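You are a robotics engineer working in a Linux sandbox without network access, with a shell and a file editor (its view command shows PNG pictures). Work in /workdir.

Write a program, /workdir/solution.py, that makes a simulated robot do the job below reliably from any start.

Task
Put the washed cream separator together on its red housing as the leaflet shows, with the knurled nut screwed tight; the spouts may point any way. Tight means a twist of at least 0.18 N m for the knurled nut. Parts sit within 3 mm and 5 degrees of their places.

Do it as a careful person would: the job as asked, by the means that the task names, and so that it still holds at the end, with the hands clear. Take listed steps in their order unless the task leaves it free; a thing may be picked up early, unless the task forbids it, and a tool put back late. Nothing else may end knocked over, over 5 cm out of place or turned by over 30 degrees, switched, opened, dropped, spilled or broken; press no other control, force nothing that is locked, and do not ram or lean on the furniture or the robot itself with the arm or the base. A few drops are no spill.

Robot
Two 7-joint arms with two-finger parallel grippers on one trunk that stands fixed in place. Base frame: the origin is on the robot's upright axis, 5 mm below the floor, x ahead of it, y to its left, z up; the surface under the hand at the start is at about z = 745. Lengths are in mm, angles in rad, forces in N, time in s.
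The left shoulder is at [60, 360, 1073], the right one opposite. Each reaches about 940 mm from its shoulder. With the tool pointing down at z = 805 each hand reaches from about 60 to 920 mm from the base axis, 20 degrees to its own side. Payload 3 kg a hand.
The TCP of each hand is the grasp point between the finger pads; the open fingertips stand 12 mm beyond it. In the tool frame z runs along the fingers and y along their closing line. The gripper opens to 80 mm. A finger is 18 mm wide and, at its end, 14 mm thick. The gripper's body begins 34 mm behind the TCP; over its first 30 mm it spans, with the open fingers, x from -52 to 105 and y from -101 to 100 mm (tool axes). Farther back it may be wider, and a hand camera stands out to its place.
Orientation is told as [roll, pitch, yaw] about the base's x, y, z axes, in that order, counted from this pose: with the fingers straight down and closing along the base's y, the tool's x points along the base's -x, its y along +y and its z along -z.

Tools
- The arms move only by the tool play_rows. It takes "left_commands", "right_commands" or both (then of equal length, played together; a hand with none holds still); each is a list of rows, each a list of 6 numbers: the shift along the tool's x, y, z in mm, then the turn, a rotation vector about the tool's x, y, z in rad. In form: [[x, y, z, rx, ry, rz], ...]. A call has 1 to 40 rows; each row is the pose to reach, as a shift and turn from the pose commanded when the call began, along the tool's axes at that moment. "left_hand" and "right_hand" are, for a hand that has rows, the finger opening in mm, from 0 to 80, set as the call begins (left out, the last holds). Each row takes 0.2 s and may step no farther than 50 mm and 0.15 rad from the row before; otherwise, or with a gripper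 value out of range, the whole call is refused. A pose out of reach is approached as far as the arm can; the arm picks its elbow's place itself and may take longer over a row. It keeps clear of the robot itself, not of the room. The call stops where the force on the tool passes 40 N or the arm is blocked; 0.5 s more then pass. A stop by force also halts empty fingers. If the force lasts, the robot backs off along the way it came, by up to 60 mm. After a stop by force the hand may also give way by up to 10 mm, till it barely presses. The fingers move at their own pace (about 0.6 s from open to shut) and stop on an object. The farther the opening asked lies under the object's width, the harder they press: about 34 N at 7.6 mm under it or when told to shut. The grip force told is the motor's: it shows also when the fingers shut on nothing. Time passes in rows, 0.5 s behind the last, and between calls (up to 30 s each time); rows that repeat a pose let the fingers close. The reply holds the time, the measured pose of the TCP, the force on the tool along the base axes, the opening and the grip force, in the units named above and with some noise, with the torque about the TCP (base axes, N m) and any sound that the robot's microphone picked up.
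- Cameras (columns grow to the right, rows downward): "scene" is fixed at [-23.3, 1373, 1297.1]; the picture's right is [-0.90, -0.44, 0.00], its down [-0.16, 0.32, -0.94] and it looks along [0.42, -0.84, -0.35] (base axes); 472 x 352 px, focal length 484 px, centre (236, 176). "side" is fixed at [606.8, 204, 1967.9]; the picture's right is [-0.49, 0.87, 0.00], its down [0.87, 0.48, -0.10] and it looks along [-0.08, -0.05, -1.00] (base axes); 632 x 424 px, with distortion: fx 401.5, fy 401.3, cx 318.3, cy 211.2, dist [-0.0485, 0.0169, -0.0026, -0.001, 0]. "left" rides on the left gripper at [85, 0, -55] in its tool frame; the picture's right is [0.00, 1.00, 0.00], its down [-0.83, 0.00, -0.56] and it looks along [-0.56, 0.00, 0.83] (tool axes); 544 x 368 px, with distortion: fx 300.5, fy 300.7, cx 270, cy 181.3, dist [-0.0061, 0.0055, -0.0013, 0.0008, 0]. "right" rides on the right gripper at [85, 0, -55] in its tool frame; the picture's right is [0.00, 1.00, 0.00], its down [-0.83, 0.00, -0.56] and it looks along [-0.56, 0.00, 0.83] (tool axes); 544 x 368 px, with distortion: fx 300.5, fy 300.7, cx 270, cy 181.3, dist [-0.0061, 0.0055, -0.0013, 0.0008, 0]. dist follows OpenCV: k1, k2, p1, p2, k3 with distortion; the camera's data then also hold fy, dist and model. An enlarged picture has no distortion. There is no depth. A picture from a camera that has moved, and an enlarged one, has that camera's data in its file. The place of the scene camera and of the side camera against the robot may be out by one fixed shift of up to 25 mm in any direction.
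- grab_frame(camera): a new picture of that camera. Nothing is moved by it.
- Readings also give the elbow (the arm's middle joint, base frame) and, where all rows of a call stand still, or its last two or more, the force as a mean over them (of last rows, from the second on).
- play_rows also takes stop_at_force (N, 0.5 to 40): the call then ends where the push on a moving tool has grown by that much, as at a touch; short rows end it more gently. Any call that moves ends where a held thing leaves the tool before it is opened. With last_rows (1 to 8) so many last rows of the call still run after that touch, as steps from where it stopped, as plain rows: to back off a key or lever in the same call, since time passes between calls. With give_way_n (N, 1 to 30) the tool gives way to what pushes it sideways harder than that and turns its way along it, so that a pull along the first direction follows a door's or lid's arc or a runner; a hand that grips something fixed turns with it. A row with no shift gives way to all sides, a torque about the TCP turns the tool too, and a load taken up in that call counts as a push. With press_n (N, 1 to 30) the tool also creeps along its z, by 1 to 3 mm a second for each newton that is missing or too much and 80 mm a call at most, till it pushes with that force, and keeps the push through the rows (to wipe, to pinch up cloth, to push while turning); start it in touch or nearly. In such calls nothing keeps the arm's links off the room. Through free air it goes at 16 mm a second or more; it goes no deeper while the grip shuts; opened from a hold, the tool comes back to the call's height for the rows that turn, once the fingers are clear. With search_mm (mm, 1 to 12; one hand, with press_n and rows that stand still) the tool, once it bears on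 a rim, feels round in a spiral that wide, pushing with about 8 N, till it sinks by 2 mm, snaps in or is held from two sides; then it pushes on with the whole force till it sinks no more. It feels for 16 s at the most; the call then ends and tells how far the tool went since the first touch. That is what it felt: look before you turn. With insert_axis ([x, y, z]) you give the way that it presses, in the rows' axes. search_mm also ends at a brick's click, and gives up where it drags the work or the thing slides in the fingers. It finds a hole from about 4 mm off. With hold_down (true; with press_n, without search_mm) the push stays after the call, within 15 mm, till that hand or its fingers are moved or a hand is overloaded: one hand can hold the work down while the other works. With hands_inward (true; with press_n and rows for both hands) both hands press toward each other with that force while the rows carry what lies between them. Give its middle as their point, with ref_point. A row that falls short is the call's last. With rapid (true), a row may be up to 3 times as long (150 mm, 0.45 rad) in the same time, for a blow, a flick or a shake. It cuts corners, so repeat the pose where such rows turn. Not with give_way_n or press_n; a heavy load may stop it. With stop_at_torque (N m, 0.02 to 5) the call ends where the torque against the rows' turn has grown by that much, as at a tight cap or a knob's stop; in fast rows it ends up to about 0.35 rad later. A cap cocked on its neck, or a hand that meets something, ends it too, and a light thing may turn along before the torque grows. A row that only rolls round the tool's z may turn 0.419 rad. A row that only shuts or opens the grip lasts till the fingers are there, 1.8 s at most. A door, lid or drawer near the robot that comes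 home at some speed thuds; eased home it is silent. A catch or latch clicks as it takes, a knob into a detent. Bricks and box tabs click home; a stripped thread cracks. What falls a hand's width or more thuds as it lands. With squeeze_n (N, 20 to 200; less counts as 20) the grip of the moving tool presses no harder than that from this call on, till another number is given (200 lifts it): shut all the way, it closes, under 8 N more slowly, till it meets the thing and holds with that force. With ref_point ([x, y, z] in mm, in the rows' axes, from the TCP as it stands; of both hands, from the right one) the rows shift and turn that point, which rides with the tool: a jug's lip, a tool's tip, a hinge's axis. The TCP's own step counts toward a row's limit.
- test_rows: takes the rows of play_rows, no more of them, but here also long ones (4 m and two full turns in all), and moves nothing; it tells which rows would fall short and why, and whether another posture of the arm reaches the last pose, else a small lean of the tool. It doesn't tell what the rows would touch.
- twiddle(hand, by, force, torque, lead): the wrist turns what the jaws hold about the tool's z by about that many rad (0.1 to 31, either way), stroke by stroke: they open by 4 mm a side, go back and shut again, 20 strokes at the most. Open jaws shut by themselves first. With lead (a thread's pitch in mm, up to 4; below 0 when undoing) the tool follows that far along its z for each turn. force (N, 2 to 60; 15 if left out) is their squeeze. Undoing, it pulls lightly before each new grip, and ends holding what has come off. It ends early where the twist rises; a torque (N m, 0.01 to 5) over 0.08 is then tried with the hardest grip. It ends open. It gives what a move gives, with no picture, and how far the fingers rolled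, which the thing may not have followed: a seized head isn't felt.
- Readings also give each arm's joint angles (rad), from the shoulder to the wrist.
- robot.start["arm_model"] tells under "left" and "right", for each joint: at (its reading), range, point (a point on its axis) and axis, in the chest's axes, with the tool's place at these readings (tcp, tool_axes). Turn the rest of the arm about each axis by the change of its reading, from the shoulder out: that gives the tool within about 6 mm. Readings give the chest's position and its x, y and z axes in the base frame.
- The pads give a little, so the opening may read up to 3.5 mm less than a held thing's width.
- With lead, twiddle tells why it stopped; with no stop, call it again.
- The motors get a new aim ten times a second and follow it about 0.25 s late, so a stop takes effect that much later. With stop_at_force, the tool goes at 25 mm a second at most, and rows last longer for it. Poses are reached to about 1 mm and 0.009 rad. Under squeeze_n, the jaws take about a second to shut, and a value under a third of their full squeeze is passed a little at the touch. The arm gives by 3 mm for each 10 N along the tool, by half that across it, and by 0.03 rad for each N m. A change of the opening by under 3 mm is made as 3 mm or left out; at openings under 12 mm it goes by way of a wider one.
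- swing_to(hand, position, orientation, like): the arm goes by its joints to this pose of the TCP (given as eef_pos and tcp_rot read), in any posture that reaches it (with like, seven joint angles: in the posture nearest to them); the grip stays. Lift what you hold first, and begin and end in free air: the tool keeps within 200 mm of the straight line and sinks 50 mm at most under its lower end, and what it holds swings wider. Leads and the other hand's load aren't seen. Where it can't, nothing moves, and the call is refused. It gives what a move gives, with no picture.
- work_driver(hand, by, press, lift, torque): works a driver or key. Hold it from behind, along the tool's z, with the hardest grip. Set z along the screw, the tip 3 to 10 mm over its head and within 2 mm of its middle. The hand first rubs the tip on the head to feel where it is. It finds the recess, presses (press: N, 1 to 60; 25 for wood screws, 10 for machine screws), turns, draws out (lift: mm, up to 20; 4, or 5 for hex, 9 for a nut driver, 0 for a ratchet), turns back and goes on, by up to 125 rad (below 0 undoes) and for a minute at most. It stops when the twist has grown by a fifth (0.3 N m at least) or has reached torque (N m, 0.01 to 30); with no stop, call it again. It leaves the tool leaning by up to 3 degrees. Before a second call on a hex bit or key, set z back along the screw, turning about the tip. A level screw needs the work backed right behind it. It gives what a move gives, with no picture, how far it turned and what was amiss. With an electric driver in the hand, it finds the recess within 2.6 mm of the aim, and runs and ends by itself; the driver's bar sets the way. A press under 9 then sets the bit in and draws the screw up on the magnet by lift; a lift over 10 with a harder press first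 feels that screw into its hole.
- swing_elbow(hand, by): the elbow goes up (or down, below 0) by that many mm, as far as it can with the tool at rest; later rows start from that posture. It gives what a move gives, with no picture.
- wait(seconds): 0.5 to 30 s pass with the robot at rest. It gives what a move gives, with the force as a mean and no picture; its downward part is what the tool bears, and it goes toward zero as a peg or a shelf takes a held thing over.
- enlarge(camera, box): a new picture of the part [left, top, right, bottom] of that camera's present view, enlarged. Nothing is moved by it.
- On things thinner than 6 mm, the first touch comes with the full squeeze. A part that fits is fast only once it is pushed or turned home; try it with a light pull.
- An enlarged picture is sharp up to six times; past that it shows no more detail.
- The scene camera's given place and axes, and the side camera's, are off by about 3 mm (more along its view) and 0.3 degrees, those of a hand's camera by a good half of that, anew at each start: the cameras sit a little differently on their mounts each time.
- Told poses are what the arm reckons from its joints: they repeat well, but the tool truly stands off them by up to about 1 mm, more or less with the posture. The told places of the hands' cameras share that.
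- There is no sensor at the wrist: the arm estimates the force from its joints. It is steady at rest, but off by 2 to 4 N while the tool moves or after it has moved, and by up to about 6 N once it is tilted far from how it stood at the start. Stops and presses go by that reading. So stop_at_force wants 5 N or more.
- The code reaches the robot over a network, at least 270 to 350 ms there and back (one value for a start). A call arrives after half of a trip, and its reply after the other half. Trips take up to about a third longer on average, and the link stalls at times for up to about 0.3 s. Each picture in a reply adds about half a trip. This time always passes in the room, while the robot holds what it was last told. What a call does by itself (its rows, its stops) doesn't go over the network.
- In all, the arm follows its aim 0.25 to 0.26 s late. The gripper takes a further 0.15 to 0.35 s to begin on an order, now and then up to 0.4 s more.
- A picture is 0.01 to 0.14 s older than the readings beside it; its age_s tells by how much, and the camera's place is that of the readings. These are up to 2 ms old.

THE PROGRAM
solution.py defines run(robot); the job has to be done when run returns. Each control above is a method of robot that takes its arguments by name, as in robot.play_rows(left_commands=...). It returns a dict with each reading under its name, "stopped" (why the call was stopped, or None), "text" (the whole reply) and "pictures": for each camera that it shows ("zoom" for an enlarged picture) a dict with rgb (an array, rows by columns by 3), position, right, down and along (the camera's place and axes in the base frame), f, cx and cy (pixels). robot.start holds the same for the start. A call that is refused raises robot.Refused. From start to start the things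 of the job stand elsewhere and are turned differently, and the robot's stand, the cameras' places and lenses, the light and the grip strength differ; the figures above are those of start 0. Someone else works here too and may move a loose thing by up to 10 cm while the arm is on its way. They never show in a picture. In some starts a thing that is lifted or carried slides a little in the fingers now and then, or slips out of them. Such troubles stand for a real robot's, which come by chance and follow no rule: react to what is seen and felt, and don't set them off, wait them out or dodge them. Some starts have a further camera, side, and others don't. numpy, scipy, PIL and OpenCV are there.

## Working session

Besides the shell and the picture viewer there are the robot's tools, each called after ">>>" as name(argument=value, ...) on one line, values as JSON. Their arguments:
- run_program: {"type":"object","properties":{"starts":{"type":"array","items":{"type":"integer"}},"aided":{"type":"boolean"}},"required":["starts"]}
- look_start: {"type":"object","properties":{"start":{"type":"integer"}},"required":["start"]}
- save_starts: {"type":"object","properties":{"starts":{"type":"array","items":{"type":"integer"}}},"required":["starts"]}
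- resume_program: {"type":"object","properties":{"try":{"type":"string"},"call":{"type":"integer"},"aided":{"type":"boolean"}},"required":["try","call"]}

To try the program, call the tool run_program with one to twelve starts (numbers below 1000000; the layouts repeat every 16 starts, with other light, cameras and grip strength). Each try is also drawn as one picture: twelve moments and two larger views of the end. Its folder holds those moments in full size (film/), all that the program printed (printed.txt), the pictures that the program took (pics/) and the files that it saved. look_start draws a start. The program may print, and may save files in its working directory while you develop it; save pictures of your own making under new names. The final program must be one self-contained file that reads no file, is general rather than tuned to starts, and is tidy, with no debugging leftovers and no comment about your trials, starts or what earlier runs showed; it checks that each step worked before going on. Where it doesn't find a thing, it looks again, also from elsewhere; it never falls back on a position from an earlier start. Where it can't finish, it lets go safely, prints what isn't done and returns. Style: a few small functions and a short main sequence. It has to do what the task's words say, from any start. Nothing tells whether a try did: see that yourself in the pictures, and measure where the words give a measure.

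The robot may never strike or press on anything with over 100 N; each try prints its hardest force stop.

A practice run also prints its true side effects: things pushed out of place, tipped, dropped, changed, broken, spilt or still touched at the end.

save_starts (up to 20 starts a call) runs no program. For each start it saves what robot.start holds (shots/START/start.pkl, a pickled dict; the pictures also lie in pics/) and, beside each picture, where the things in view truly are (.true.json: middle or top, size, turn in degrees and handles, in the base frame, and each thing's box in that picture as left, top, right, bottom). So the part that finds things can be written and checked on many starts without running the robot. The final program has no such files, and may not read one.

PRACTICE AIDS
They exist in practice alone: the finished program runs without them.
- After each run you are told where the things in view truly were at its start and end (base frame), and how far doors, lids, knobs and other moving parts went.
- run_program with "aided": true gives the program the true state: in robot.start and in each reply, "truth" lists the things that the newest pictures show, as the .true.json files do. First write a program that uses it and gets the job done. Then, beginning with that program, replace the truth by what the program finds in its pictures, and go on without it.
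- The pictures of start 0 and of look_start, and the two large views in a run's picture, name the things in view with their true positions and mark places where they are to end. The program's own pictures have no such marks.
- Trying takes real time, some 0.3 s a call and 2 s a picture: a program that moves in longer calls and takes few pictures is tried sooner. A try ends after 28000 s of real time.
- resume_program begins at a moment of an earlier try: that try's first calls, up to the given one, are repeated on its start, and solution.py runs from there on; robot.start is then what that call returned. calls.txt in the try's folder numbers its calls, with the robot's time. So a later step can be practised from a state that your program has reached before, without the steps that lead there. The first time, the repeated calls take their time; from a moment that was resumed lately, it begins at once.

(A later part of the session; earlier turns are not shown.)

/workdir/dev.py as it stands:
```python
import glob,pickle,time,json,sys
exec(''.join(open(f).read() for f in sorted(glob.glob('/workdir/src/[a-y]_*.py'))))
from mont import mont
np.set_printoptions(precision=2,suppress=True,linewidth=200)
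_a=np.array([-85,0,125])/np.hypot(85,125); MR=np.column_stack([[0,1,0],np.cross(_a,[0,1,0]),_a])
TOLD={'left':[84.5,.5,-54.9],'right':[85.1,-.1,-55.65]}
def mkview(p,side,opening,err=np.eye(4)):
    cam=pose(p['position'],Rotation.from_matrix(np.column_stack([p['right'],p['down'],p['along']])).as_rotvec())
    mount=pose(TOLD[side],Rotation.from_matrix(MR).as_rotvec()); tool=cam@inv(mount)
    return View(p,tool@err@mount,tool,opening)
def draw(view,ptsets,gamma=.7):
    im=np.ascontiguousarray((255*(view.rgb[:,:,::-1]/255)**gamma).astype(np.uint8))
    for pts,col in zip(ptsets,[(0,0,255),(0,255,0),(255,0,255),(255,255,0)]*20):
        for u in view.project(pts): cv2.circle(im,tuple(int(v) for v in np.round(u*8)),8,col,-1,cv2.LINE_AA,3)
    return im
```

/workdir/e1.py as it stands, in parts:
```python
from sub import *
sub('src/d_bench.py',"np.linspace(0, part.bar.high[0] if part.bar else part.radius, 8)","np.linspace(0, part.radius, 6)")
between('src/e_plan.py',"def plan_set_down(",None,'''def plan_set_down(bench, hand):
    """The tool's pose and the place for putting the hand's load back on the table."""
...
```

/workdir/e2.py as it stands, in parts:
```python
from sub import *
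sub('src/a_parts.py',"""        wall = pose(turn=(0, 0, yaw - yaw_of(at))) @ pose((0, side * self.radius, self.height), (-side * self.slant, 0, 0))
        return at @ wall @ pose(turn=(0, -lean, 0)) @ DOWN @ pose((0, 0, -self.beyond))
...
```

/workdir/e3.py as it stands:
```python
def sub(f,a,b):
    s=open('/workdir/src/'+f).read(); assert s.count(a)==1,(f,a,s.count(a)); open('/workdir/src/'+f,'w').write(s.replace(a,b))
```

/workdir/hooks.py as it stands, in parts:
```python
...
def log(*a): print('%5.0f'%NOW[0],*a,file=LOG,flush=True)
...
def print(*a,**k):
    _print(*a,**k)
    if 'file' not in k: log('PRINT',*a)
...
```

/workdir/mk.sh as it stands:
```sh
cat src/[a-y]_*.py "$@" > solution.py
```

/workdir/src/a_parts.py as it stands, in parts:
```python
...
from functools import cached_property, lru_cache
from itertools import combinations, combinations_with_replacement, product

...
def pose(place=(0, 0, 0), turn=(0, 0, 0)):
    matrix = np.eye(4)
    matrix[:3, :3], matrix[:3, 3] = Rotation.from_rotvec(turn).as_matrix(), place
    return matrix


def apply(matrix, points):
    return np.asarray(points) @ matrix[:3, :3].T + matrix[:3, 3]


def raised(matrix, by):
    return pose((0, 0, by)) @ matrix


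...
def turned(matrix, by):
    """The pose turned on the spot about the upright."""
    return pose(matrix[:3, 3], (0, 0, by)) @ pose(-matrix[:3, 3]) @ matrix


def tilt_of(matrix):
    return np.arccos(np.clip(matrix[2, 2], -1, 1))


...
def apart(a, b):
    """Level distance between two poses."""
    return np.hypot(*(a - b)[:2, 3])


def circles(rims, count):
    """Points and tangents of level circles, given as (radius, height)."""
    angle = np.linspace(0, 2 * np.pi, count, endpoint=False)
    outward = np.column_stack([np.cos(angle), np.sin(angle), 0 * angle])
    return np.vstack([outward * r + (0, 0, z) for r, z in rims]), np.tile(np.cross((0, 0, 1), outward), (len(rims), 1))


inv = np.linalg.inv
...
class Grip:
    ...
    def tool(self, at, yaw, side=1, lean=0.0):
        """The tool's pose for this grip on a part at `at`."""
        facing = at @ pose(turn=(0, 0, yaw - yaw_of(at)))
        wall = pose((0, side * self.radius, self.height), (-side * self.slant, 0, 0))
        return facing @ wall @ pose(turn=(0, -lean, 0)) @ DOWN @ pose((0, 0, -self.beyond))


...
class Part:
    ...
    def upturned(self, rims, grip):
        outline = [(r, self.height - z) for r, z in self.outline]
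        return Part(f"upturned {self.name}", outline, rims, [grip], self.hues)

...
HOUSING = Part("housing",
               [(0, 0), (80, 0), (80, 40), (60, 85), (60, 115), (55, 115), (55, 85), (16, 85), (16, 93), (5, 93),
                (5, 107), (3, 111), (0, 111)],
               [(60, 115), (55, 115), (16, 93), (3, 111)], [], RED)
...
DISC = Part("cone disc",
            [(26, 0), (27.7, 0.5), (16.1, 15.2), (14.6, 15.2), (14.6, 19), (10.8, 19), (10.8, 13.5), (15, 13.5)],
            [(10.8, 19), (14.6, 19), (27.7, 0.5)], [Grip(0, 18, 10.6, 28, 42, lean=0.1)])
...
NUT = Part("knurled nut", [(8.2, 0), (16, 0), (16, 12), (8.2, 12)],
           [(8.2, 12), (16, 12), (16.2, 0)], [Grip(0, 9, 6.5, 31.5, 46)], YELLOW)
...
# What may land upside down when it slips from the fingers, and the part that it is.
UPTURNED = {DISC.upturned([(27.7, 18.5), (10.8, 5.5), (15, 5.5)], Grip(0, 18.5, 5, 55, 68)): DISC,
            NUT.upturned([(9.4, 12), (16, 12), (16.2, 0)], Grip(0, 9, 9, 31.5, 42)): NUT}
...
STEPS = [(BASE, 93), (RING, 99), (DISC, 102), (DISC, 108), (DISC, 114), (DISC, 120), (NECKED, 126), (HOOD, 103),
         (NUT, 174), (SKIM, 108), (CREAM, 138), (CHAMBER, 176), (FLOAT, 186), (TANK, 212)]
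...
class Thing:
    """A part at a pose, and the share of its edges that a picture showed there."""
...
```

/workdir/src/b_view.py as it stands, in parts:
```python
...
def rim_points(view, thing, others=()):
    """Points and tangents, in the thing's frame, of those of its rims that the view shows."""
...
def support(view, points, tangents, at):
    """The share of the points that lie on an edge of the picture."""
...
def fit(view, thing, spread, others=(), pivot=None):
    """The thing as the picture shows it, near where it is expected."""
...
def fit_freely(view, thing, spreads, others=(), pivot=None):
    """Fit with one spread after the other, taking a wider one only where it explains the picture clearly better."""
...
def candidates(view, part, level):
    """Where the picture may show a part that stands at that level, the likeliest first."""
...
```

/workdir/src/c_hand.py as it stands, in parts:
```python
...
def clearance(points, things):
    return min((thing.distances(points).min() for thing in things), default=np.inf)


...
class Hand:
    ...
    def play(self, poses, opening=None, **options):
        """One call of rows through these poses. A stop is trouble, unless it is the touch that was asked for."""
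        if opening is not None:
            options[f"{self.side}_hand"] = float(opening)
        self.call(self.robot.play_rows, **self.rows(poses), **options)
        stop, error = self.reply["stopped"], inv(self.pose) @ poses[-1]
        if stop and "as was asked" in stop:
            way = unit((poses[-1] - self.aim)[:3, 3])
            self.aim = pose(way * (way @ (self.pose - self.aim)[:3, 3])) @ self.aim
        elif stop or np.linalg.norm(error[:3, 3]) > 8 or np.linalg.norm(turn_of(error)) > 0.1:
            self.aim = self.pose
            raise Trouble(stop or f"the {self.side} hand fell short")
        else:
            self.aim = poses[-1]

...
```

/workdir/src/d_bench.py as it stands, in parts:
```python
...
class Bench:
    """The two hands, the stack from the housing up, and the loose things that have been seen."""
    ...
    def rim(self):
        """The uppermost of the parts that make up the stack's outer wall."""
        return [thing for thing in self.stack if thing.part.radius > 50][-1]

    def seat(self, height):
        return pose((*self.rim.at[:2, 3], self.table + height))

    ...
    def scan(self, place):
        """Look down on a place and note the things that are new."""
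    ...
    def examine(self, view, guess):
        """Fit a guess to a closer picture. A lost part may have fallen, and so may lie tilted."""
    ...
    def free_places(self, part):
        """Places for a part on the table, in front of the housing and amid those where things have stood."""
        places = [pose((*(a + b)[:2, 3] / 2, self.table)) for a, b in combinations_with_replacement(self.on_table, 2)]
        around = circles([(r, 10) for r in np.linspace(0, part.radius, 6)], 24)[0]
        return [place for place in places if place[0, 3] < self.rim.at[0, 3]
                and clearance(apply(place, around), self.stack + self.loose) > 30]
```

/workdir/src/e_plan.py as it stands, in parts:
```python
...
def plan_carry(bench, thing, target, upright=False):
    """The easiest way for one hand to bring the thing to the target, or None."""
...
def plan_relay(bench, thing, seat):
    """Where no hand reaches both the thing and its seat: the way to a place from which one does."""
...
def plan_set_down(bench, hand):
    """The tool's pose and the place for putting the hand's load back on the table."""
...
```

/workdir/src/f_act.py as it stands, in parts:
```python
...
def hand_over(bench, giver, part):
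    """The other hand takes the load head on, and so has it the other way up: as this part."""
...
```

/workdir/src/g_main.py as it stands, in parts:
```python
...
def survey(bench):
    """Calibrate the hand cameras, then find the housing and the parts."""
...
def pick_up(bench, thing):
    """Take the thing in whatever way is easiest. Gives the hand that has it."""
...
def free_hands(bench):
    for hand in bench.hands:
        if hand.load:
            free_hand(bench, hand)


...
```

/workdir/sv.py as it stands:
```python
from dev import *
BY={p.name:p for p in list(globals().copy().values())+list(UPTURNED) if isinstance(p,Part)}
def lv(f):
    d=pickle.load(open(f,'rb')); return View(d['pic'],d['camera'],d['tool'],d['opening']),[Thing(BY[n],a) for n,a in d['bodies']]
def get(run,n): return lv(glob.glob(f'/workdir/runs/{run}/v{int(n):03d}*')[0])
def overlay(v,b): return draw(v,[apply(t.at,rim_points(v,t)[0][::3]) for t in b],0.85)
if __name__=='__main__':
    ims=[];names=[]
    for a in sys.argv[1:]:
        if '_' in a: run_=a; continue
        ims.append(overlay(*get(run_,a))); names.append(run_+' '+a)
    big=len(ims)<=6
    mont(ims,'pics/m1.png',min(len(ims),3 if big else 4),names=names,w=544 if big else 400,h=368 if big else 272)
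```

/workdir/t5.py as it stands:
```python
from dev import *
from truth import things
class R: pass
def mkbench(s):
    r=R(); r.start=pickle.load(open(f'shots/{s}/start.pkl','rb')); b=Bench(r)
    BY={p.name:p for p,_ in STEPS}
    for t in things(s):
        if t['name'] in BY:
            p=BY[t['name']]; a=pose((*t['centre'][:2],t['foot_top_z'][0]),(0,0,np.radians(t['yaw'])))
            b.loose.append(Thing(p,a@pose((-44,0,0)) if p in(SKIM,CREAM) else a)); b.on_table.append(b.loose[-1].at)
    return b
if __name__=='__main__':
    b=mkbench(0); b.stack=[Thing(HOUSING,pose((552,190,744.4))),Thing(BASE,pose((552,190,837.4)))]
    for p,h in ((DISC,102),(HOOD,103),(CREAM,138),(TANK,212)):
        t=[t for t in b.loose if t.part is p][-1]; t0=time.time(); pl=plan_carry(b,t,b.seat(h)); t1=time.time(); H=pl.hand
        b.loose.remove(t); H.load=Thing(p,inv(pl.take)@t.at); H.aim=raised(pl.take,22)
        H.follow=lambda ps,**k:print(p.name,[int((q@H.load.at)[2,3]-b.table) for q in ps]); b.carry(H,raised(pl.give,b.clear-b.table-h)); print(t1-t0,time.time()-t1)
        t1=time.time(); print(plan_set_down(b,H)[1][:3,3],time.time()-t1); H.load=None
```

View /workdir/runs/043_start3/film.png

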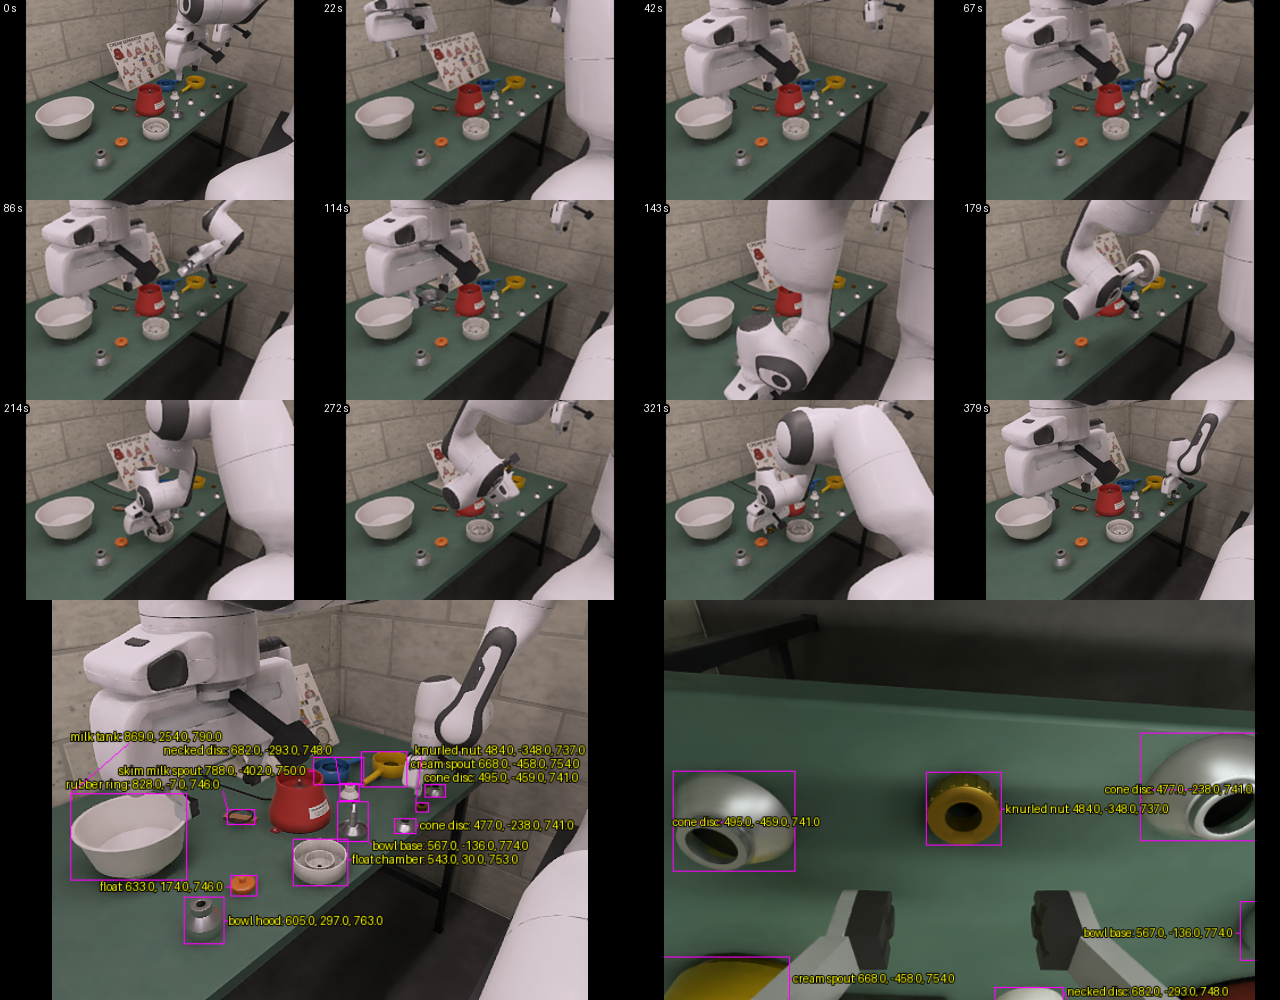

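```bash
cd /workdir && python3 sv.py 043_start3 24 25 043_start8 30 31 32 41
```

```text
(no output)
```

View /workdir/pics/m1.png

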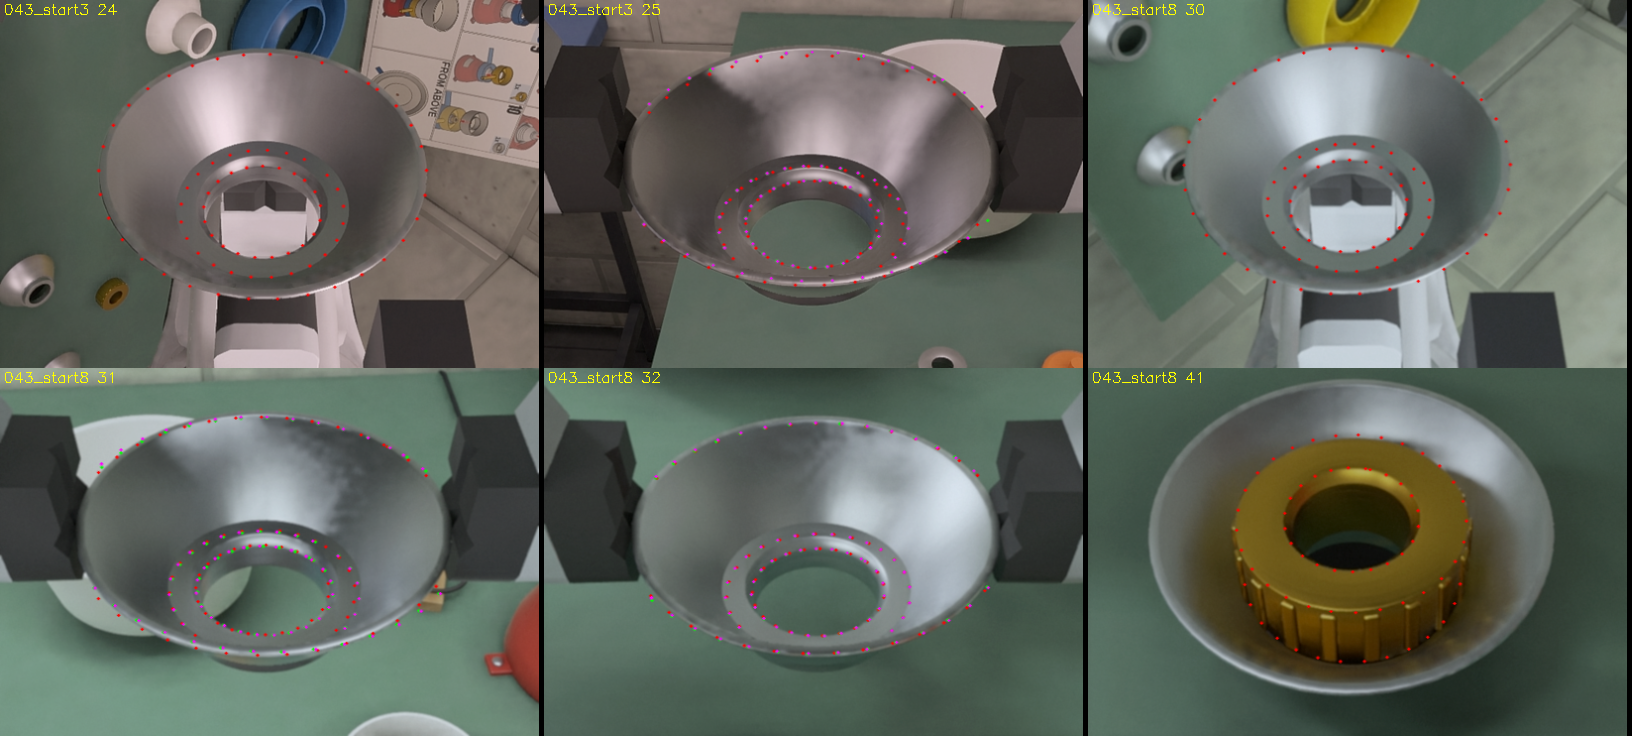

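```bash
cd /workdir && cat > t13.py <<'E'
from sv import *
vs=[get('043_start3',24),get('043_start3',25),get('043_start8',30),get('043_start8',31),get('043_start8',32)]
UD=list(UPTURNED)[0]
R=np.arange(9,29,.25);Z=np.arange(-1,20,.25)
tot=0
for v,b in vs:
    t=b[0]
    P=DISC.upturned([(27.7,18.5),(10.8,0)],UD.grips[0])
    s=fit(v,Thing(P,t.at),(2,2,2,0.02,0.02,0)); print(s.at[:3,3],s.support,np.degrees(tilt_of(s.at)))
    M=np.zeros((len(R),len(Z)))
    for i,r in enumerate(R):
        for j,z in enumerate(Z):
            p,tg=circles([(r,z)],60); M[i,j]=support(v,p,tg,s.at)
    tot=tot+M/5
from scipy.ndimage import maximum_filter
for i,j in np.argwhere((maximum_filter(tot,5)==tot)&(tot>.3)): print(R[i],Z[j],round(tot[i,j],2))
E
python3 t13.py
```

```text
[ 449.72  -19.01 1059.83] 0.9690721649484536 89.83613235576193
[ 380.81  399.86 1118.86] 0.9782608695652174 1.6396515380964756
[ 450.24  -18.88 1075.34] 0.8917525773195877 90.42619452780944
[ 380.66  399.82 1120.08] 0.9513513513513514 0.5001387859528746
[676.23 338.67 768.97] 0.9891891891891892 2.1011508896515982
9.25 1.75 0.61
10.5 0.5 0.67
10.75 4.25 0.92
12.0 5.75 0.92
13.0 4.0 0.41
13.5 1.75 0.5
13.5 8.0 0.5
14.25 3.0 0.49
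15.25 0.75 0.42
16.0 5.75 0.95
16.25 -0.25 0.31
27.75 18.5 0.92
```

```bash
cd /workdir && ls *.py shots | head -80; grep -l plan_relay t*.py; grep -h RELAY runs/03*/log.txt | wc -l; grep -l RELAY runs/03*/log.txt | head -20
```

```text
base.py
dev.py
drops.py
e1.py
e2.py
e3.py
exp1.py
exp2.py
exp3.py
exp4.py
exp5.py
exp6.py
exp7.py
exp8.py
exp_common.py
exp_state.py
hooks.py
meas.py
meas2.py
meas3.py
mont.py
r1.py
r2.py
refine.py
resume.py
solution.py
st1.py
st2.py
stress.py
sub.py
sv.py
t1.py
t10.py
t11.py
t12.py
t13.py
t14.py
t2.py
t3.py
t4.py
t5.py
t6.py
t7.py
t8.py
t9.py
truth.py

shots:
0
1
10
11
12
13
14
15
16
17
18
19
2
20
21
22
23
24
25
26
27
28
29
3
30
31
32
4
48
5
6
64
t9.py
4
runs/032_start47/log.txt
runs/033_start60/log.txt
runs/033_start63/log.txt
runs/039_start214/log.txt
```

```bash
cd /workdir && cat t9.py truth.py; grep -h -B1 RELAY runs/03*/log.txt | cut -c1-200
```

```text
from t5 import *
from multiprocessing import Pool
HS={}
def job(s):
    b=mkbench(s); z=min(t.at[2,3] for t in b.loose)
    import re
    run=[r for r in sorted(glob.glob('runs/02[1-8]_start*')) if int(r.split('start')[1])%16==s][-1]
    l=[l for l in open(run+'/log.txt') if 'follow_rim' in l and 'housing' in l][0]
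    hx=np.array(re.findall(r'\[([^\]]*)\]',l)[0].split(),float)
    l=[l for l in open(run+'/log.txt') if 'approach' in l and 'bowl base' in l][0]
    bx=np.array(re.findall(r'\[([^\]]*)\]',l)[0].split(),float)
    b0=[t for t in b.loose if t.part is BASE][0].at[:3,3]
    b.stack=[Thing(HOUSING,pose((*hx[:2],z)))]; out=[f'{s} shift {np.round(bx-b0)[:2]}']
    rng=np.random.default_rng(s)
    for p,h in STEPS:
        t=min((t for t in b.loose if t.part is p),key=lambda t:apart(t.at,b.rim.at)); at=t.at.copy(); bad=[];n=0
        for k in range(40):
            a=rng.uniform(0,6.28); t.at=pose((*(rng.uniform(50,100)*np.array((np.cos(a),np.sin(a)))),0))@at
            if clearance(apply(t.at,p.points),[o for o in b.loose+b.stack if o is not t])<15 or p is RING: continue
            n+=1
            try: plan_carry(b,t,b.seat(h),upright=p is NUT) or plan_relay(b,t,b.seat(h))
            except Trouble: bad.append(tuple(int(v) for v in t.at[:2,3]))
            if n>=4: break
        if bad: out.append(f'{p.name} {len(bad)}/{n} {bad}')
        b.loose.remove(t); b.stack.append(Thing(p,turned(b.seat(h),-0.7)))
    return ' | '.join(out)+f' housing {hx[:2]}'
with Pool(8) as P:
    for r in P.map(job,range(16)): print(r)
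import json,glob,pickle,os
def things(s):
    out={}
    for f in sorted(glob.glob(f'shots/{s}/pics/*.true.json')):
        for t in json.load(open(f))['things']:
            out[(t['name'],tuple(t['centre']))]=t
    return list(out.values())
if __name__=='__main__':
  for s in range(16):
    d=pickle.load(open(f'shots/{s}/start.pkl','rb'))
    print('==',s,d['left_eef_pos'],d['right_eef_pos'],d['left_tcp_rot'],d['right_tcp_rot'],{c:(p['rgb'].shape[:2],p['f']) for c,p in d['pictures'].items()})
    print('; '.join(f"{t['name']} {[int(v) for v in t['centre'][:2]]} {[int(v) for v in t['size']]} y{int(t['yaw'])}"+(f" TILT{t['tilt']}" if t['tilt'] else '') for t in sorted(things(s),key=lambda t:t['name'])), things(s)[0]['foot_top_z'])
  470 PLAN knurled nut [ 782.2 -180.5] None
  470 RELAY right [590.   -0.7] cost 1.25
--
  416 PLAN knurled nut [ 892.8 -334.1] None
  416 RELAY right [ 607.5 -182.8] cost 4.18
--
  469 PLAN knurled nut [ 783.9 -182.1] None
  469 RELAY right [567.7  86.8] cost 1.27
--
  557 PLAN knurled nut [ 732.6 -107.8] None
  557 RELAY right [ 606.5 -222.5] cost 12.33
```

```bash
cd /workdir && python3 - <<'E'
from e3 import sub
sub('a_parts.py','(10.8, 19), (10.8, 13.5), (15, 13.5)],','(10.8, 19), (10.8, 13.5), (16, 13.2)],')
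sub('a_parts.py','[(27.7, 18.5), (10.8, 5.5), (15, 5.5)]','[(27.7, 18.5), (16, 5.8), (10.8, 4.3)]')
sub('c_hand.py','''            self.aim = pose(way * (way @ (self.pose - self.aim)[:3, 3])) @ self.aim
''','''            self.aim = pose(way * (way @ (self.pose - poses[-1])[:3, 3])) @ poses[-1]
''')
sub('d_bench.py','''        places = [pose((*(a + b)[:2, 3] / 2, self.table)) for a, b in combinations_with_replacement(self.on_table, 2)]
''','''        amid = cv2.convexHull(np.float32([at[:2, 3] for at in self.on_table]))
        grid = product(range(300, int(self.rim.at[0, 3]), 25), range(-700, 700, 25))
        places = [pose((*place, self.table)) for place in grid if cv2.pointPolygonTest(amid, place, False) > 0]
''')
sub('d_bench.py','''        return [place for place in places if place[0, 3] < self.rim.at[0, 3]
                and clearance(apply(place, around), self.stack + self.loose) > 30]
''','''        return [place for place in places if clearance(apply(place, around), self.stack + self.loose) > 25]
''')
sub('a_parts.py','combinations, combinations_with_replacement, product','combinations, product')
sub('e_plan.py','[:24:3]','[:48:6]')
E
cat t5.py | head -40; nproc
```

```text
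from dev import *
from truth import things
class R: pass
def mkbench(s):
    r=R(); r.start=pickle.load(open(f'shots/{s}/start.pkl','rb')); b=Bench(r)
    BY={p.name:p for p,_ in STEPS}
    for t in things(s):
        if t['name'] in BY:
            p=BY[t['name']]; a=pose((*t['centre'][:2],t['foot_top_z'][0]),(0,0,np.radians(t['yaw'])))
            b.loose.append(Thing(p,a@pose((-44,0,0)) if p in(SKIM,CREAM) else a)); b.on_table.append(b.loose[-1].at)
    return b
if __name__=='__main__':
    b=mkbench(0); b.stack=[Thing(HOUSING,pose((552,190,744.4))),Thing(BASE,pose((552,190,837.4)))]
    for p,h in ((DISC,102),(HOOD,103),(CREAM,138),(TANK,212)):
        t=[t for t in b.loose if t.part is p][-1]; t0=time.time(); pl=plan_carry(b,t,b.seat(h)); t1=time.time(); H=pl.hand
        b.loose.remove(t); H.load=Thing(p,inv(pl.take)@t.at); H.aim=raised(pl.take,22)
        H.follow=lambda ps,**k:print(p.name,[int((q@H.load.at)[2,3]-b.table) for q in ps]); b.carry(H,raised(pl.give,b.clear-b.table-h)); print(t1-t0,time.time()-t1)
        t1=time.time(); print(plan_set_down(b,H)[1][:3,3],time.time()-t1); H.load=None
2
```

```bash
cd /workdir && cat > t15.py <<'E'
from t5 import *
import re
from multiprocessing import Pool
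def job(s):
    b=mkbench(s); z=min(t.at[2,3] for t in b.loose)
    run=[r for r in sorted(glob.glob('runs/02[1-8]_start*')) if int(r.split('start')[1])%16==s][-1]
    l=[l for l in open(run+'/log.txt') if 'follow_rim' in l and 'housing' in l][0]
    hx=np.array(re.findall(r'\[([^\]]*)\]',l)[0].split(),float)
    b.stack=[Thing(HOUSING,pose((*hx[:2],z)))]; b.on_table.append(b.rim.at); out=[f'{s} {hx[:2]}']
    for i,(p,h) in enumerate(STEPS):
        t=min((t for t in b.loose if t.part is p),key=lambda t:apart(t.at,b.rim.at)); b.loose.remove(t)
        if i in(0,2,8,9):
            o=f'{p.name} n={len(b.free_places(p))}'
            for H in b.hands:
                H.load=Thing(p,inv(p.grips[0].tool(pose(),0))); t0=time.process_time()
                try: o+=f' {plan_set_down(b,H)[1][:2,3]}'
                except Trouble: o+=' NONE'
                H.load=None
            o+=' %.1fs'%(time.process_time()-t0)
            if not plan_carry(b,t,b.seat(h),upright=p is NUT):
                try: r=plan_relay(b,t,b.seat(h)); o+=f' relay {r[1][:2,3]} {r[0].cost:.1f}'
                except Trouble: o+=' NORELAY'
            out.append(o)
        b.stack.append(Thing(p,turned(b.seat(h),-0.7)))
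    return ' | '.join(out)
with Pool(2) as P:
    for r in P.map(job,range(16)): print(r)
E
time python3 t15.py
```

```text
0 [552.1 189. ] | bowl base n=27 [375. 475.] [ 450. -275.] 0.3s | cone disc n=66 [375. 525.] [ 450. -275.] 0.7s | knurled nut n=148 [350. 525.] [ 425. -250.] 1.7s | skim milk spout n=63 [375. 200.] [ 525. -325.] 0.7s
1 [469.5  15.3] | bowl base n=31 [425. 175.] [ 425. -300.] 0.5s | cone disc n=58 [425. 175.] [ 425. -325.] 0.8s | knurled nut n=143 [375. 250.] [ 400. -325.] 2.1s | skim milk spout n=75 [300.  25.] [ 425. -300.] 0.9s
2 [676.1  95.1] | bowl base n=34 [475. 325.] [ 625. -250.] 0.4s | cone disc n=78 [450. 275.] [ 500. -150.] 1.0s | knurled nut n=186 [475. 400.] [ 525. -275.] 2.4s | skim milk spout n=118 [475. 350.] [ 525. -275.] 1.4s
3 [ 717.1 -114.4] | bowl base n=21 [700. 100.] [ 500. -350.] 0.3s | cone disc n=59 [700. 125.] [ 500. -325.] 0.9s | knurled nut n=131 [600. 275.] [ 500. -325.] 2.0s | skim milk spout n=65 [675. 275.] [ 500. -350.] 0.8s
4 [531.6  24.3] | bowl base n=48 [425. 425.] [ 400. -350.] 0.7s | cone disc n=89 [400. 425.] [ 400. -325.] 1.2s | knurled nut n=190 [425. 450.] [ 400. -325.] 2.6s | skim milk spout n=133 [450. 425.] [ 400. -325.] 1.5s
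5 [570.7 -19.4] | bowl base n=39 [375.   0.] [ 425. -425.] 0.6s | cone disc n=66 [550. 125.] [ 450. -400.] 0.9s | knurled nut n=174 [500. 200.] [ 400. -325.] 2.3s | skim milk spout n=98 [375. -25.] [ 400. -375.] 1.2s
6 [751.1 -13.6] | bowl base n=13 [625. 275.] [575.   0.] 0.2s | cone disc n=43 [700. 300.] [ 575. -150.] 0.6s | knurled nut n=118 [650. 375.] [ 575. -275.] 1.6s | skim milk spout n=53 [625. 325.] [ 575. -275.] 0.6s
7 [710.  -57.9] | bowl base n=38 [625. 300.] [ 500. -325.] 0.5s | cone disc n=79 [525. 175.] [ 500. -325.] 1.0s | knurled nut n=171 [575. 350.] [ 500. -325.] 2.2s | skim milk spout n=102 [600. 350.] [ 500. -375.] 1.3s
8 [718.5 103.4] | bowl base n=41 [600. 475.] [ 650. -225.] 0.4s | cone disc n=72 [575. 500.] [ 625. -300.] 0.7s | knurled nut n=173 [525. 525.] [ 550. -275.] 2.0s | skim milk spout n=96 [525. 550.] [ 550. -275.] 1.1s
9 [690.9  -5.6] | bowl base n=17 [650. 300.] [ 475. -400.] 0.2s | cone disc n=42 [625. 350.] [ 475. -375.] 0.5s | knurled nut n=121 [600. 400.] [ 475. -325.] 1.6s | skim milk spout n=57 [625. 425.] [ 475. -325.] 0.6s
10 [714.3 -59. ] | bowl base n=28 [675. 325.] [ 550. -250.] 0.4s | cone disc n=56 [700. 300.] [ 550. -250.] 0.7s | knurled nut n=144 [650. 400.] [ 550. -325.] 1.8s relay [ 550. -275.] 1.9 | skim milk spout n=97 [650. 375.] [ 550. -375.] 1.1s
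11 [754.6  38.6] | bowl base n=42 [575. 375.] [ 700. -325.] 0.5s | cone disc n=64 [575. 325.] [ 650. -350.] 0.7s | knurled nut n=163 [575. 400.] [ 625. -325.] 1.9s relay [575.  50.] 0.3 | skim milk spout n=96 [575. 350.] [ 625. -350.] 1.1s
12 [746.1 -13.2] | bowl base n=35 [550.   0.] [550. -75.] 0.4s | cone disc n=63 [625. 225.] [ 575. -200.] 0.7s | knurled nut n=151 [525. 400.] [ 575. -325.] 1.8s relay [ 575. -150.] 3.4 | skim milk spout n=74 [550. -25.] [ 575. -300.] 0.9s
13 [531.7  -9.2] | bowl base n=16 [450. 300.] [400. -75.] 0.3s | cone disc n=34 [450. 300.] [ 375. -175.] 0.5s | knurled nut n=94 [475. 475.] [ 400. -300.] 1.5s | skim milk spout n=25 [ 350. -175.] [ 400. -250.] 0.4s
14 [ 535.9 -159.9] | bowl base n=67 [400. 300.] [ 400. -325.] 0.9s | cone disc n=113 [400. 300.] [ 400. -325.] 1.6s | knurled nut n=174 [400. 300.] [ 400. -325.] 2.4s | skim milk spout n=96 [400. 300.] [ 400. -375.] 1.0s
15 [769.6  37.4] | bowl base n=36 [575. 250.] [575.  25.] 0.4s | cone disc n=65 [600. 275.] [ 600. -100.] 0.7s | knurled nut n=156 [550. 350.] [ 625. -325.] 1.9s relay [600.   0.] 1.1 | skim milk spout n=79 [550. 325.] [ 600. -225.] 0.9s
real	1m42.513s
user	3m0.477s
sys	0m0.067s
```

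```bash
cd /workdir && cat > r2.py <<'E'


def run(robot):
    bench=Bench(robot)
    survey(bench)
    for up,part in list(UPTURNED.items())[:1]:
        t=min([t for t in bench.loose if t.part is part],key=lambda t:apart(t.at,bench.rim.at)); bench.loose.remove(t)
        try:
            hand_over(bench,pick_up(bench,t),up)
            free_hands(bench)
            t=bench.loose.pop(0); print('flipped',t.part.name,t.at[:3,3]); assert t.part is up
            bench.has_lost=lambda p:p is part
            bench.scan((t.at[0,3]-100,t.at[1,3]))
            t=bench.loose.pop(); print('seen',t.part.name,t.at[:3,3],t.support); assert t.part is up
            hand_over(bench,pick_up(bench,t),part)
            free_hands(bench)
        except (Trouble,AssertionError) as e:
            print('FAILED',e); free_hands(bench)
E
sh mk.sh hooks.py r2.py
cat > t16.py <<'E'
from sv import *
from multiprocessing import Pool
UP={v:k for k,v in UPTURNED.items()}
def job(f):
    v,b=lv(f); out=[]
    sup=[support(v,*rim_points(v,t),t.at) for t in b]; t=b[int(np.argmax(sup))]
    if max(sup)<.75: return []
    for u in UPTURNED:
        if (u.hues is None)!=(t.part.hues is None) or t.part.radius>40: continue
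        c=candidates(v,u,t.at[2,3]) if v.f<500 else []
        best=0
        for at in (t.at,raised(t.at,0)@pose((4,0,0)),t.at@pose((-4,0,0))):
            best=max(best,fit_freely(v,Thing(u,at),[(4,4,6,k,k,0) for k in (0,.2)]).support)
        out.append((t.part.name,round(max(sup),2),u.name,round(best,2),f))
    return out
fs=sorted(glob.glob('runs/042*/v0[0-2]*examine.pkl'))
with Pool(2) as P: r=sum(P.map(job,fs),[])
for n in set(x[0] for x in r):
    q=sorted([x for x in r if x[0]==n],key=lambda x:x[1]-x[3]); print(n,len(q),q[:3])
E
time python3 t16.py
```

```text
bowl hood 8 [('bowl hood', 0.89, 'upturned cone disc', 0.36, 'runs/042_start2/v005_examine.pkl'), ('bowl hood', 0.91, 'upturned cone disc', 0.29, 'runs/042_start7/v003_examine.pkl'), ('bowl hood', 0.96, 'upturned cone disc', 0.32, 'runs/042_start10/v003_examine.pkl')]
bowl base 13 [('bowl base', 0.77, 'upturned cone disc', 0.53, 'runs/042_start7/v008_examine.pkl'), ('bowl base', 0.79, 'upturned cone disc', 0.37, 'runs/042_start9/v002_examine.pkl'), ('bowl base', 0.91, 'upturned cone disc', 0.46, 'runs/042_start10/v008_examine.pkl')]
cone disc 36 [('cone disc', 0.93, 'upturned cone disc', 0.89, 'runs/042_start5/v011_examine.pkl'), ('cone disc', 0.89, 'upturned cone disc', 0.78, 'runs/042_start2/v018_examine.pkl'), ('cone disc', 0.93, 'upturned cone disc', 0.81, 'runs/042_start14/v011_examine.pkl')]
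float 8 [('float', 0.92, 'upturned knurled nut', 0.32, 'runs/042_start0/v009_examine.pkl'), ('float', 0.96, 'upturned knurled nut', 0.34, 'runs/042_start9/v003_examine.pkl'), ('float', 0.97, 'upturned knurled nut', 0.34, 'runs/042_start10/v002_examine.pkl')]
necked disc 8 [('necked disc', 0.99, 'upturned cone disc', 0.47, 'runs/042_start2/v012_examine.pkl'), ('necked disc', 0.99, 'upturned cone disc', 0.47, 'runs/042_start5/v015_examine.pkl'), ('necked disc', 1.0, 'upturned cone disc', 0.43, 'runs/042_start12/v010_examine.pkl')]
knurled nut 10 [('knurled nut', 0.9, 'upturned knurled nut', 0.66, 'runs/042_start14/v006_examine.pkl'), ('knurled nut', 0.81, 'upturned knurled nut', 0.57, 'runs/042_start7/v013_examine.pkl'), ('knurled nut', 0.92, 'upturned knurled nut', 0.67, 'runs/042_start0/v006_examine.pkl')]
rubber ring 8 [('rubber ring', 0.97, 'upturned cone disc', 0.58, 'runs/042_start2/v002_examine.pkl'), ('rubber ring', 0.99, 'upturned cone disc', 0.51, 'runs/042_start10/v006_examine.pkl'), ('rubber ring', 0.96, 'upturned cone disc', 0.48, 'runs/042_start12/v005_examine.pkl')]
real	2m13.713s
user	4m12.835s
sys	0m5.577s
```

>>> run_program(starts=[3,8,13], aided=true)

```text
start 3: the program ran to its end; ended at 228 s after 115 calls; force stops 0; side effects: none; picture: runs/044_start3/film.png
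truly, at the start (base frame, mm): bowl base middle [567.0, -136.0, 774.0], turned 31.0 degrees; rubber ring middle [828.0, -7.0, 746.0], turned -67.0 degrees; cone disc middle [582.0, -300.0, 741.0], turned -2.0 degrees; cone disc middle [477.0, -238.0, 741.0], turned 27.0 degrees; cone disc middle [495.0, -459.0, 741.0], turned -164.0 degrees; cone disc middle [484.0, -623.0, 741.0], turned -79.0 degrees; necked disc middle [682.0, -293.0, 748.0], turned -164.0 degrees; bowl hood middle [605.0, 297.0, 763.0], turned -81.0 degrees; skim milk spout middle [788.0, -402.0, 750.0], turned -96.0 degrees; cream spout middle [668.0, -458.0, 754.0], turned 86.0 degrees; float chamber middle [565.0, 29.0, 753.0], turned -176.0 degrees; float middle [633.0, 174.0, 746.0], turned -76.0 degrees; milk tank middle [869.0, 254.0, 790.0], turned -64.0 degrees; knurled nut middle [564.0, -554.0, 737.0], turned 160.0 degrees
truly, at the end (base frame, mm): bowl base middle [567.0, -136.0, 774.0], turned 31.0 degrees; rubber ring middle [828.0, -7.0, 746.0], turned -67.0 degrees; cone disc middle [499.0, -325.0, 741.0], turned 179.0 degrees; cone disc middle [477.0, -238.0, 741.0], turned 27.0 degrees; cone disc middle [495.0, -459.0, 741.0], turned -164.0 degrees; cone disc middle [484.0, -623.0, 741.0], turned -79.0 degrees; necked disc middle [682.0, -293.0, 748.0], turned -164.0 degrees; bowl hood middle [605.0, 297.0, 763.0], turned -81.0 degrees; skim milk spout middle [788.0, -402.0, 750.0], turned -96.0 degrees; cream spout middle [668.0, -458.0, 754.0], turned 86.0 degrees; float chamber middle [565.0, 29.0, 753.0], turned -176.0 degrees; float middle [633.0, 174.0, 746.0], turned -76.0 degrees; milk tank middle [869.0, 254.0, 790.0], turned -64.0 degrees; knurled nut middle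 [564.0, -554.0, 737.0], turned 160.0 degrees
flipped upturned cone disc [700. 125. 731.]
seen upturned cone disc [699.7 124.5 726.3] 0.9534883720930233

start 8: the program ran to its end; ended at 226 s after 119 calls; force stops 0; side effects: none; picture: runs/044_start8/film.png
truly, at the start (base frame, mm): bowl base middle [579.0, 104.0, 792.0], turned 9.0 degrees; rubber ring middle [828.0, 237.0, 763.0], turned -103.0 degrees; cone disc middle [537.0, -24.0, 758.0], turned 154.0 degrees; cone disc middle [507.0, -128.0, 758.0], turned -34.0 degrees; cone disc middle [560.0, -232.0, 758.0], turned -75.0 degrees; cone disc middle [568.0, -364.0, 758.0], turned 51.0 degrees; necked disc middle [626.0, 13.0, 765.0], turned -108.0 degrees; bowl hood middle [504.0, 553.0, 780.0], turned -6.0 degrees; skim milk spout middle [825.0, -39.0, 767.0], turned 15.0 degrees; cream spout middle [762.0, -259.0, 771.0], turned 78.0 degrees; float chamber middle [566.0, 295.0, 770.0], turned -97.0 degrees; float middle [519.0, 439.0, 763.0], turned -31.0 degrees; milk tank middle [806.0, 511.0, 808.0], turned 14.0 degrees; knurled nut middle [635.0, -135.0, 755.0], turned -87.0 degrees
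truly, at the end (base frame, mm): bowl base middle [579.0, 104.0, 792.0], turned 9.0 degrees; rubber ring middle [828.0, 237.0, 763.0], turned -103.0 degrees; cone disc middle [625.0, -300.0, 758.0], turned -60.0 degrees; cone disc middle [507.0, -128.0, 758.0], turned -34.0 degrees; cone disc middle [560.0, -232.0, 758.0], turned -75.0 degrees; cone disc middle [568.0, -364.0, 758.0], turned 51.0 degrees; necked disc middle [626.0, 13.0, 765.0], turned -108.0 degrees; bowl hood middle [504.0, 553.0, 780.0], turned -6.0 degrees; skim milk spout middle [825.0, -39.0, 767.0], turned 15.0 degrees; cream spout middle [762.0, -259.0, 771.0], turned 78.0 degrees; float chamber middle [566.0, 295.0, 770.0], turned -97.0 degrees; float middle [519.0, 439.0, 763.0], turned -31.0 degrees; milk tank middle [806.0, 511.0, 808.0], turned 14.0 degrees; knurled nut middle [635.0, -135.0, 755.0], turned -87.0 degrees
flipped upturned cone disc [575. 500. 747.]
seen upturned cone disc [575.6 499.3 743.3] 0.9813084112149533

start 13: the program ran to its end; ended at 211 s after 113 calls; force stops 0; side effects: none; picture: runs/044_start13/film.png
truly, at the start (base frame, mm): bowl base middle [386.0, 10.0, 782.0], turned 9.0 degrees; rubber ring middle [695.0, 125.0, 754.0], turned -86.0 degrees; cone disc middle [347.0, -158.0, 749.0], turned 18.0 degrees; cone disc middle [362.0, -255.0, 749.0], turned 104.0 degrees; cone disc middle [387.0, -350.0, 749.0], turned -95.0 degrees; cone disc middle [356.0, -427.0, 749.0], turned -96.0 degrees; necked disc middle [457.0, -175.0, 756.0], turned 10.0 degrees; bowl hood middle [472.0, 483.0, 771.0], turned -102.0 degrees; skim milk spout middle [644.0, -266.0, 758.0], turned -91.0 degrees; cream spout middle [502.0, -336.0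, 762.0], turned 91.0 degrees; float chamber middle [397.0, 185.0, 761.0], turned 114.0 degrees; float middle [478.0, 386.0, 754.0], turned 0.0 degrees; milk tank middle [680.0, 341.0, 798.0], turned 81.0 degrees; knurled nut middle [611.0, -110.0, 745.0], turned 51.0 degrees; ring rest middle [695.0, 125.0, 745.0], turned 4.0 degrees
truly, at the end (base frame, mm): bowl base middle [386.0, 10.0, 782.0], turned 9.0 degrees; rubber ring middle [695.0, 125.0, 754.0], turned -86.0 degrees; cone disc middle [375.0, -174.0, 749.0], turned -151.0 degrees; cone disc middle [362.0, -255.0, 749.0], turned 104.0 degrees; cone disc middle [387.0, -350.0, 749.0], turned -95.0 degrees; cone disc middle [356.0, -427.0, 749.0], turned -96.0 degrees; necked disc middle [457.0, -175.0, 756.0], turned 10.0 degrees; bowl hood middle [472.0, 483.0, 771.0], turned -102.0 degrees; skim milk spout middle [644.0, -266.0, 758.0], turned -91.0 degrees; cream spout middle [502.0, -336.0, 762.0], turned 91.0 degrees; float chamber middle [397.0, 185.0, 761.0], turned 114.0 degrees; float middle [478.0, 386.0, 754.0], turned 0.0 degrees; milk tank middle [680.0, 341.0, 798.0], turned 81.0 degrees; knurled nut middle [611.0, -110.0, 745.0], turned 51.0 degrees; ring rest middle [695.0, 125.0, 745.0], turned 4.0 degrees
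flipped upturned cone disc [500.  250.  739.5]
seen upturned cone disc [497.5 249.3 734.8] 0.9579439252336449
```

```bash
cd /workdir && mkdir -p old/src7 && cp src/*.py old/src7/ && sh mk.sh && awk 'length>120{print FILENAME": "FNR}' solution.py; python3 -m pyflakes solution.py 2>&1 | head; python3 - <<'E'
import re,ast
s=open('/workdir/solution.py').read(); t=ast.parse(s)
names=set()
for n in ast.walk(t):
    if isinstance(n,(ast.FunctionDef,ast.ClassDef)): names.add(n.name)
    if isinstance(n,(ast.Import,ast.ImportFrom)): names|={a.asname or a.name for a in n.names}
    if isinstance(n,ast.Name): names.add(n.id)
print([n for n in names if len(re.findall(r'\b'+n+r'\b',s))<2], len(s.splitlines()))
E
```

```text
python3.13: No module named pyflakes
['dict', 'Exception', 'filter', 'enumerate'] 1348
```

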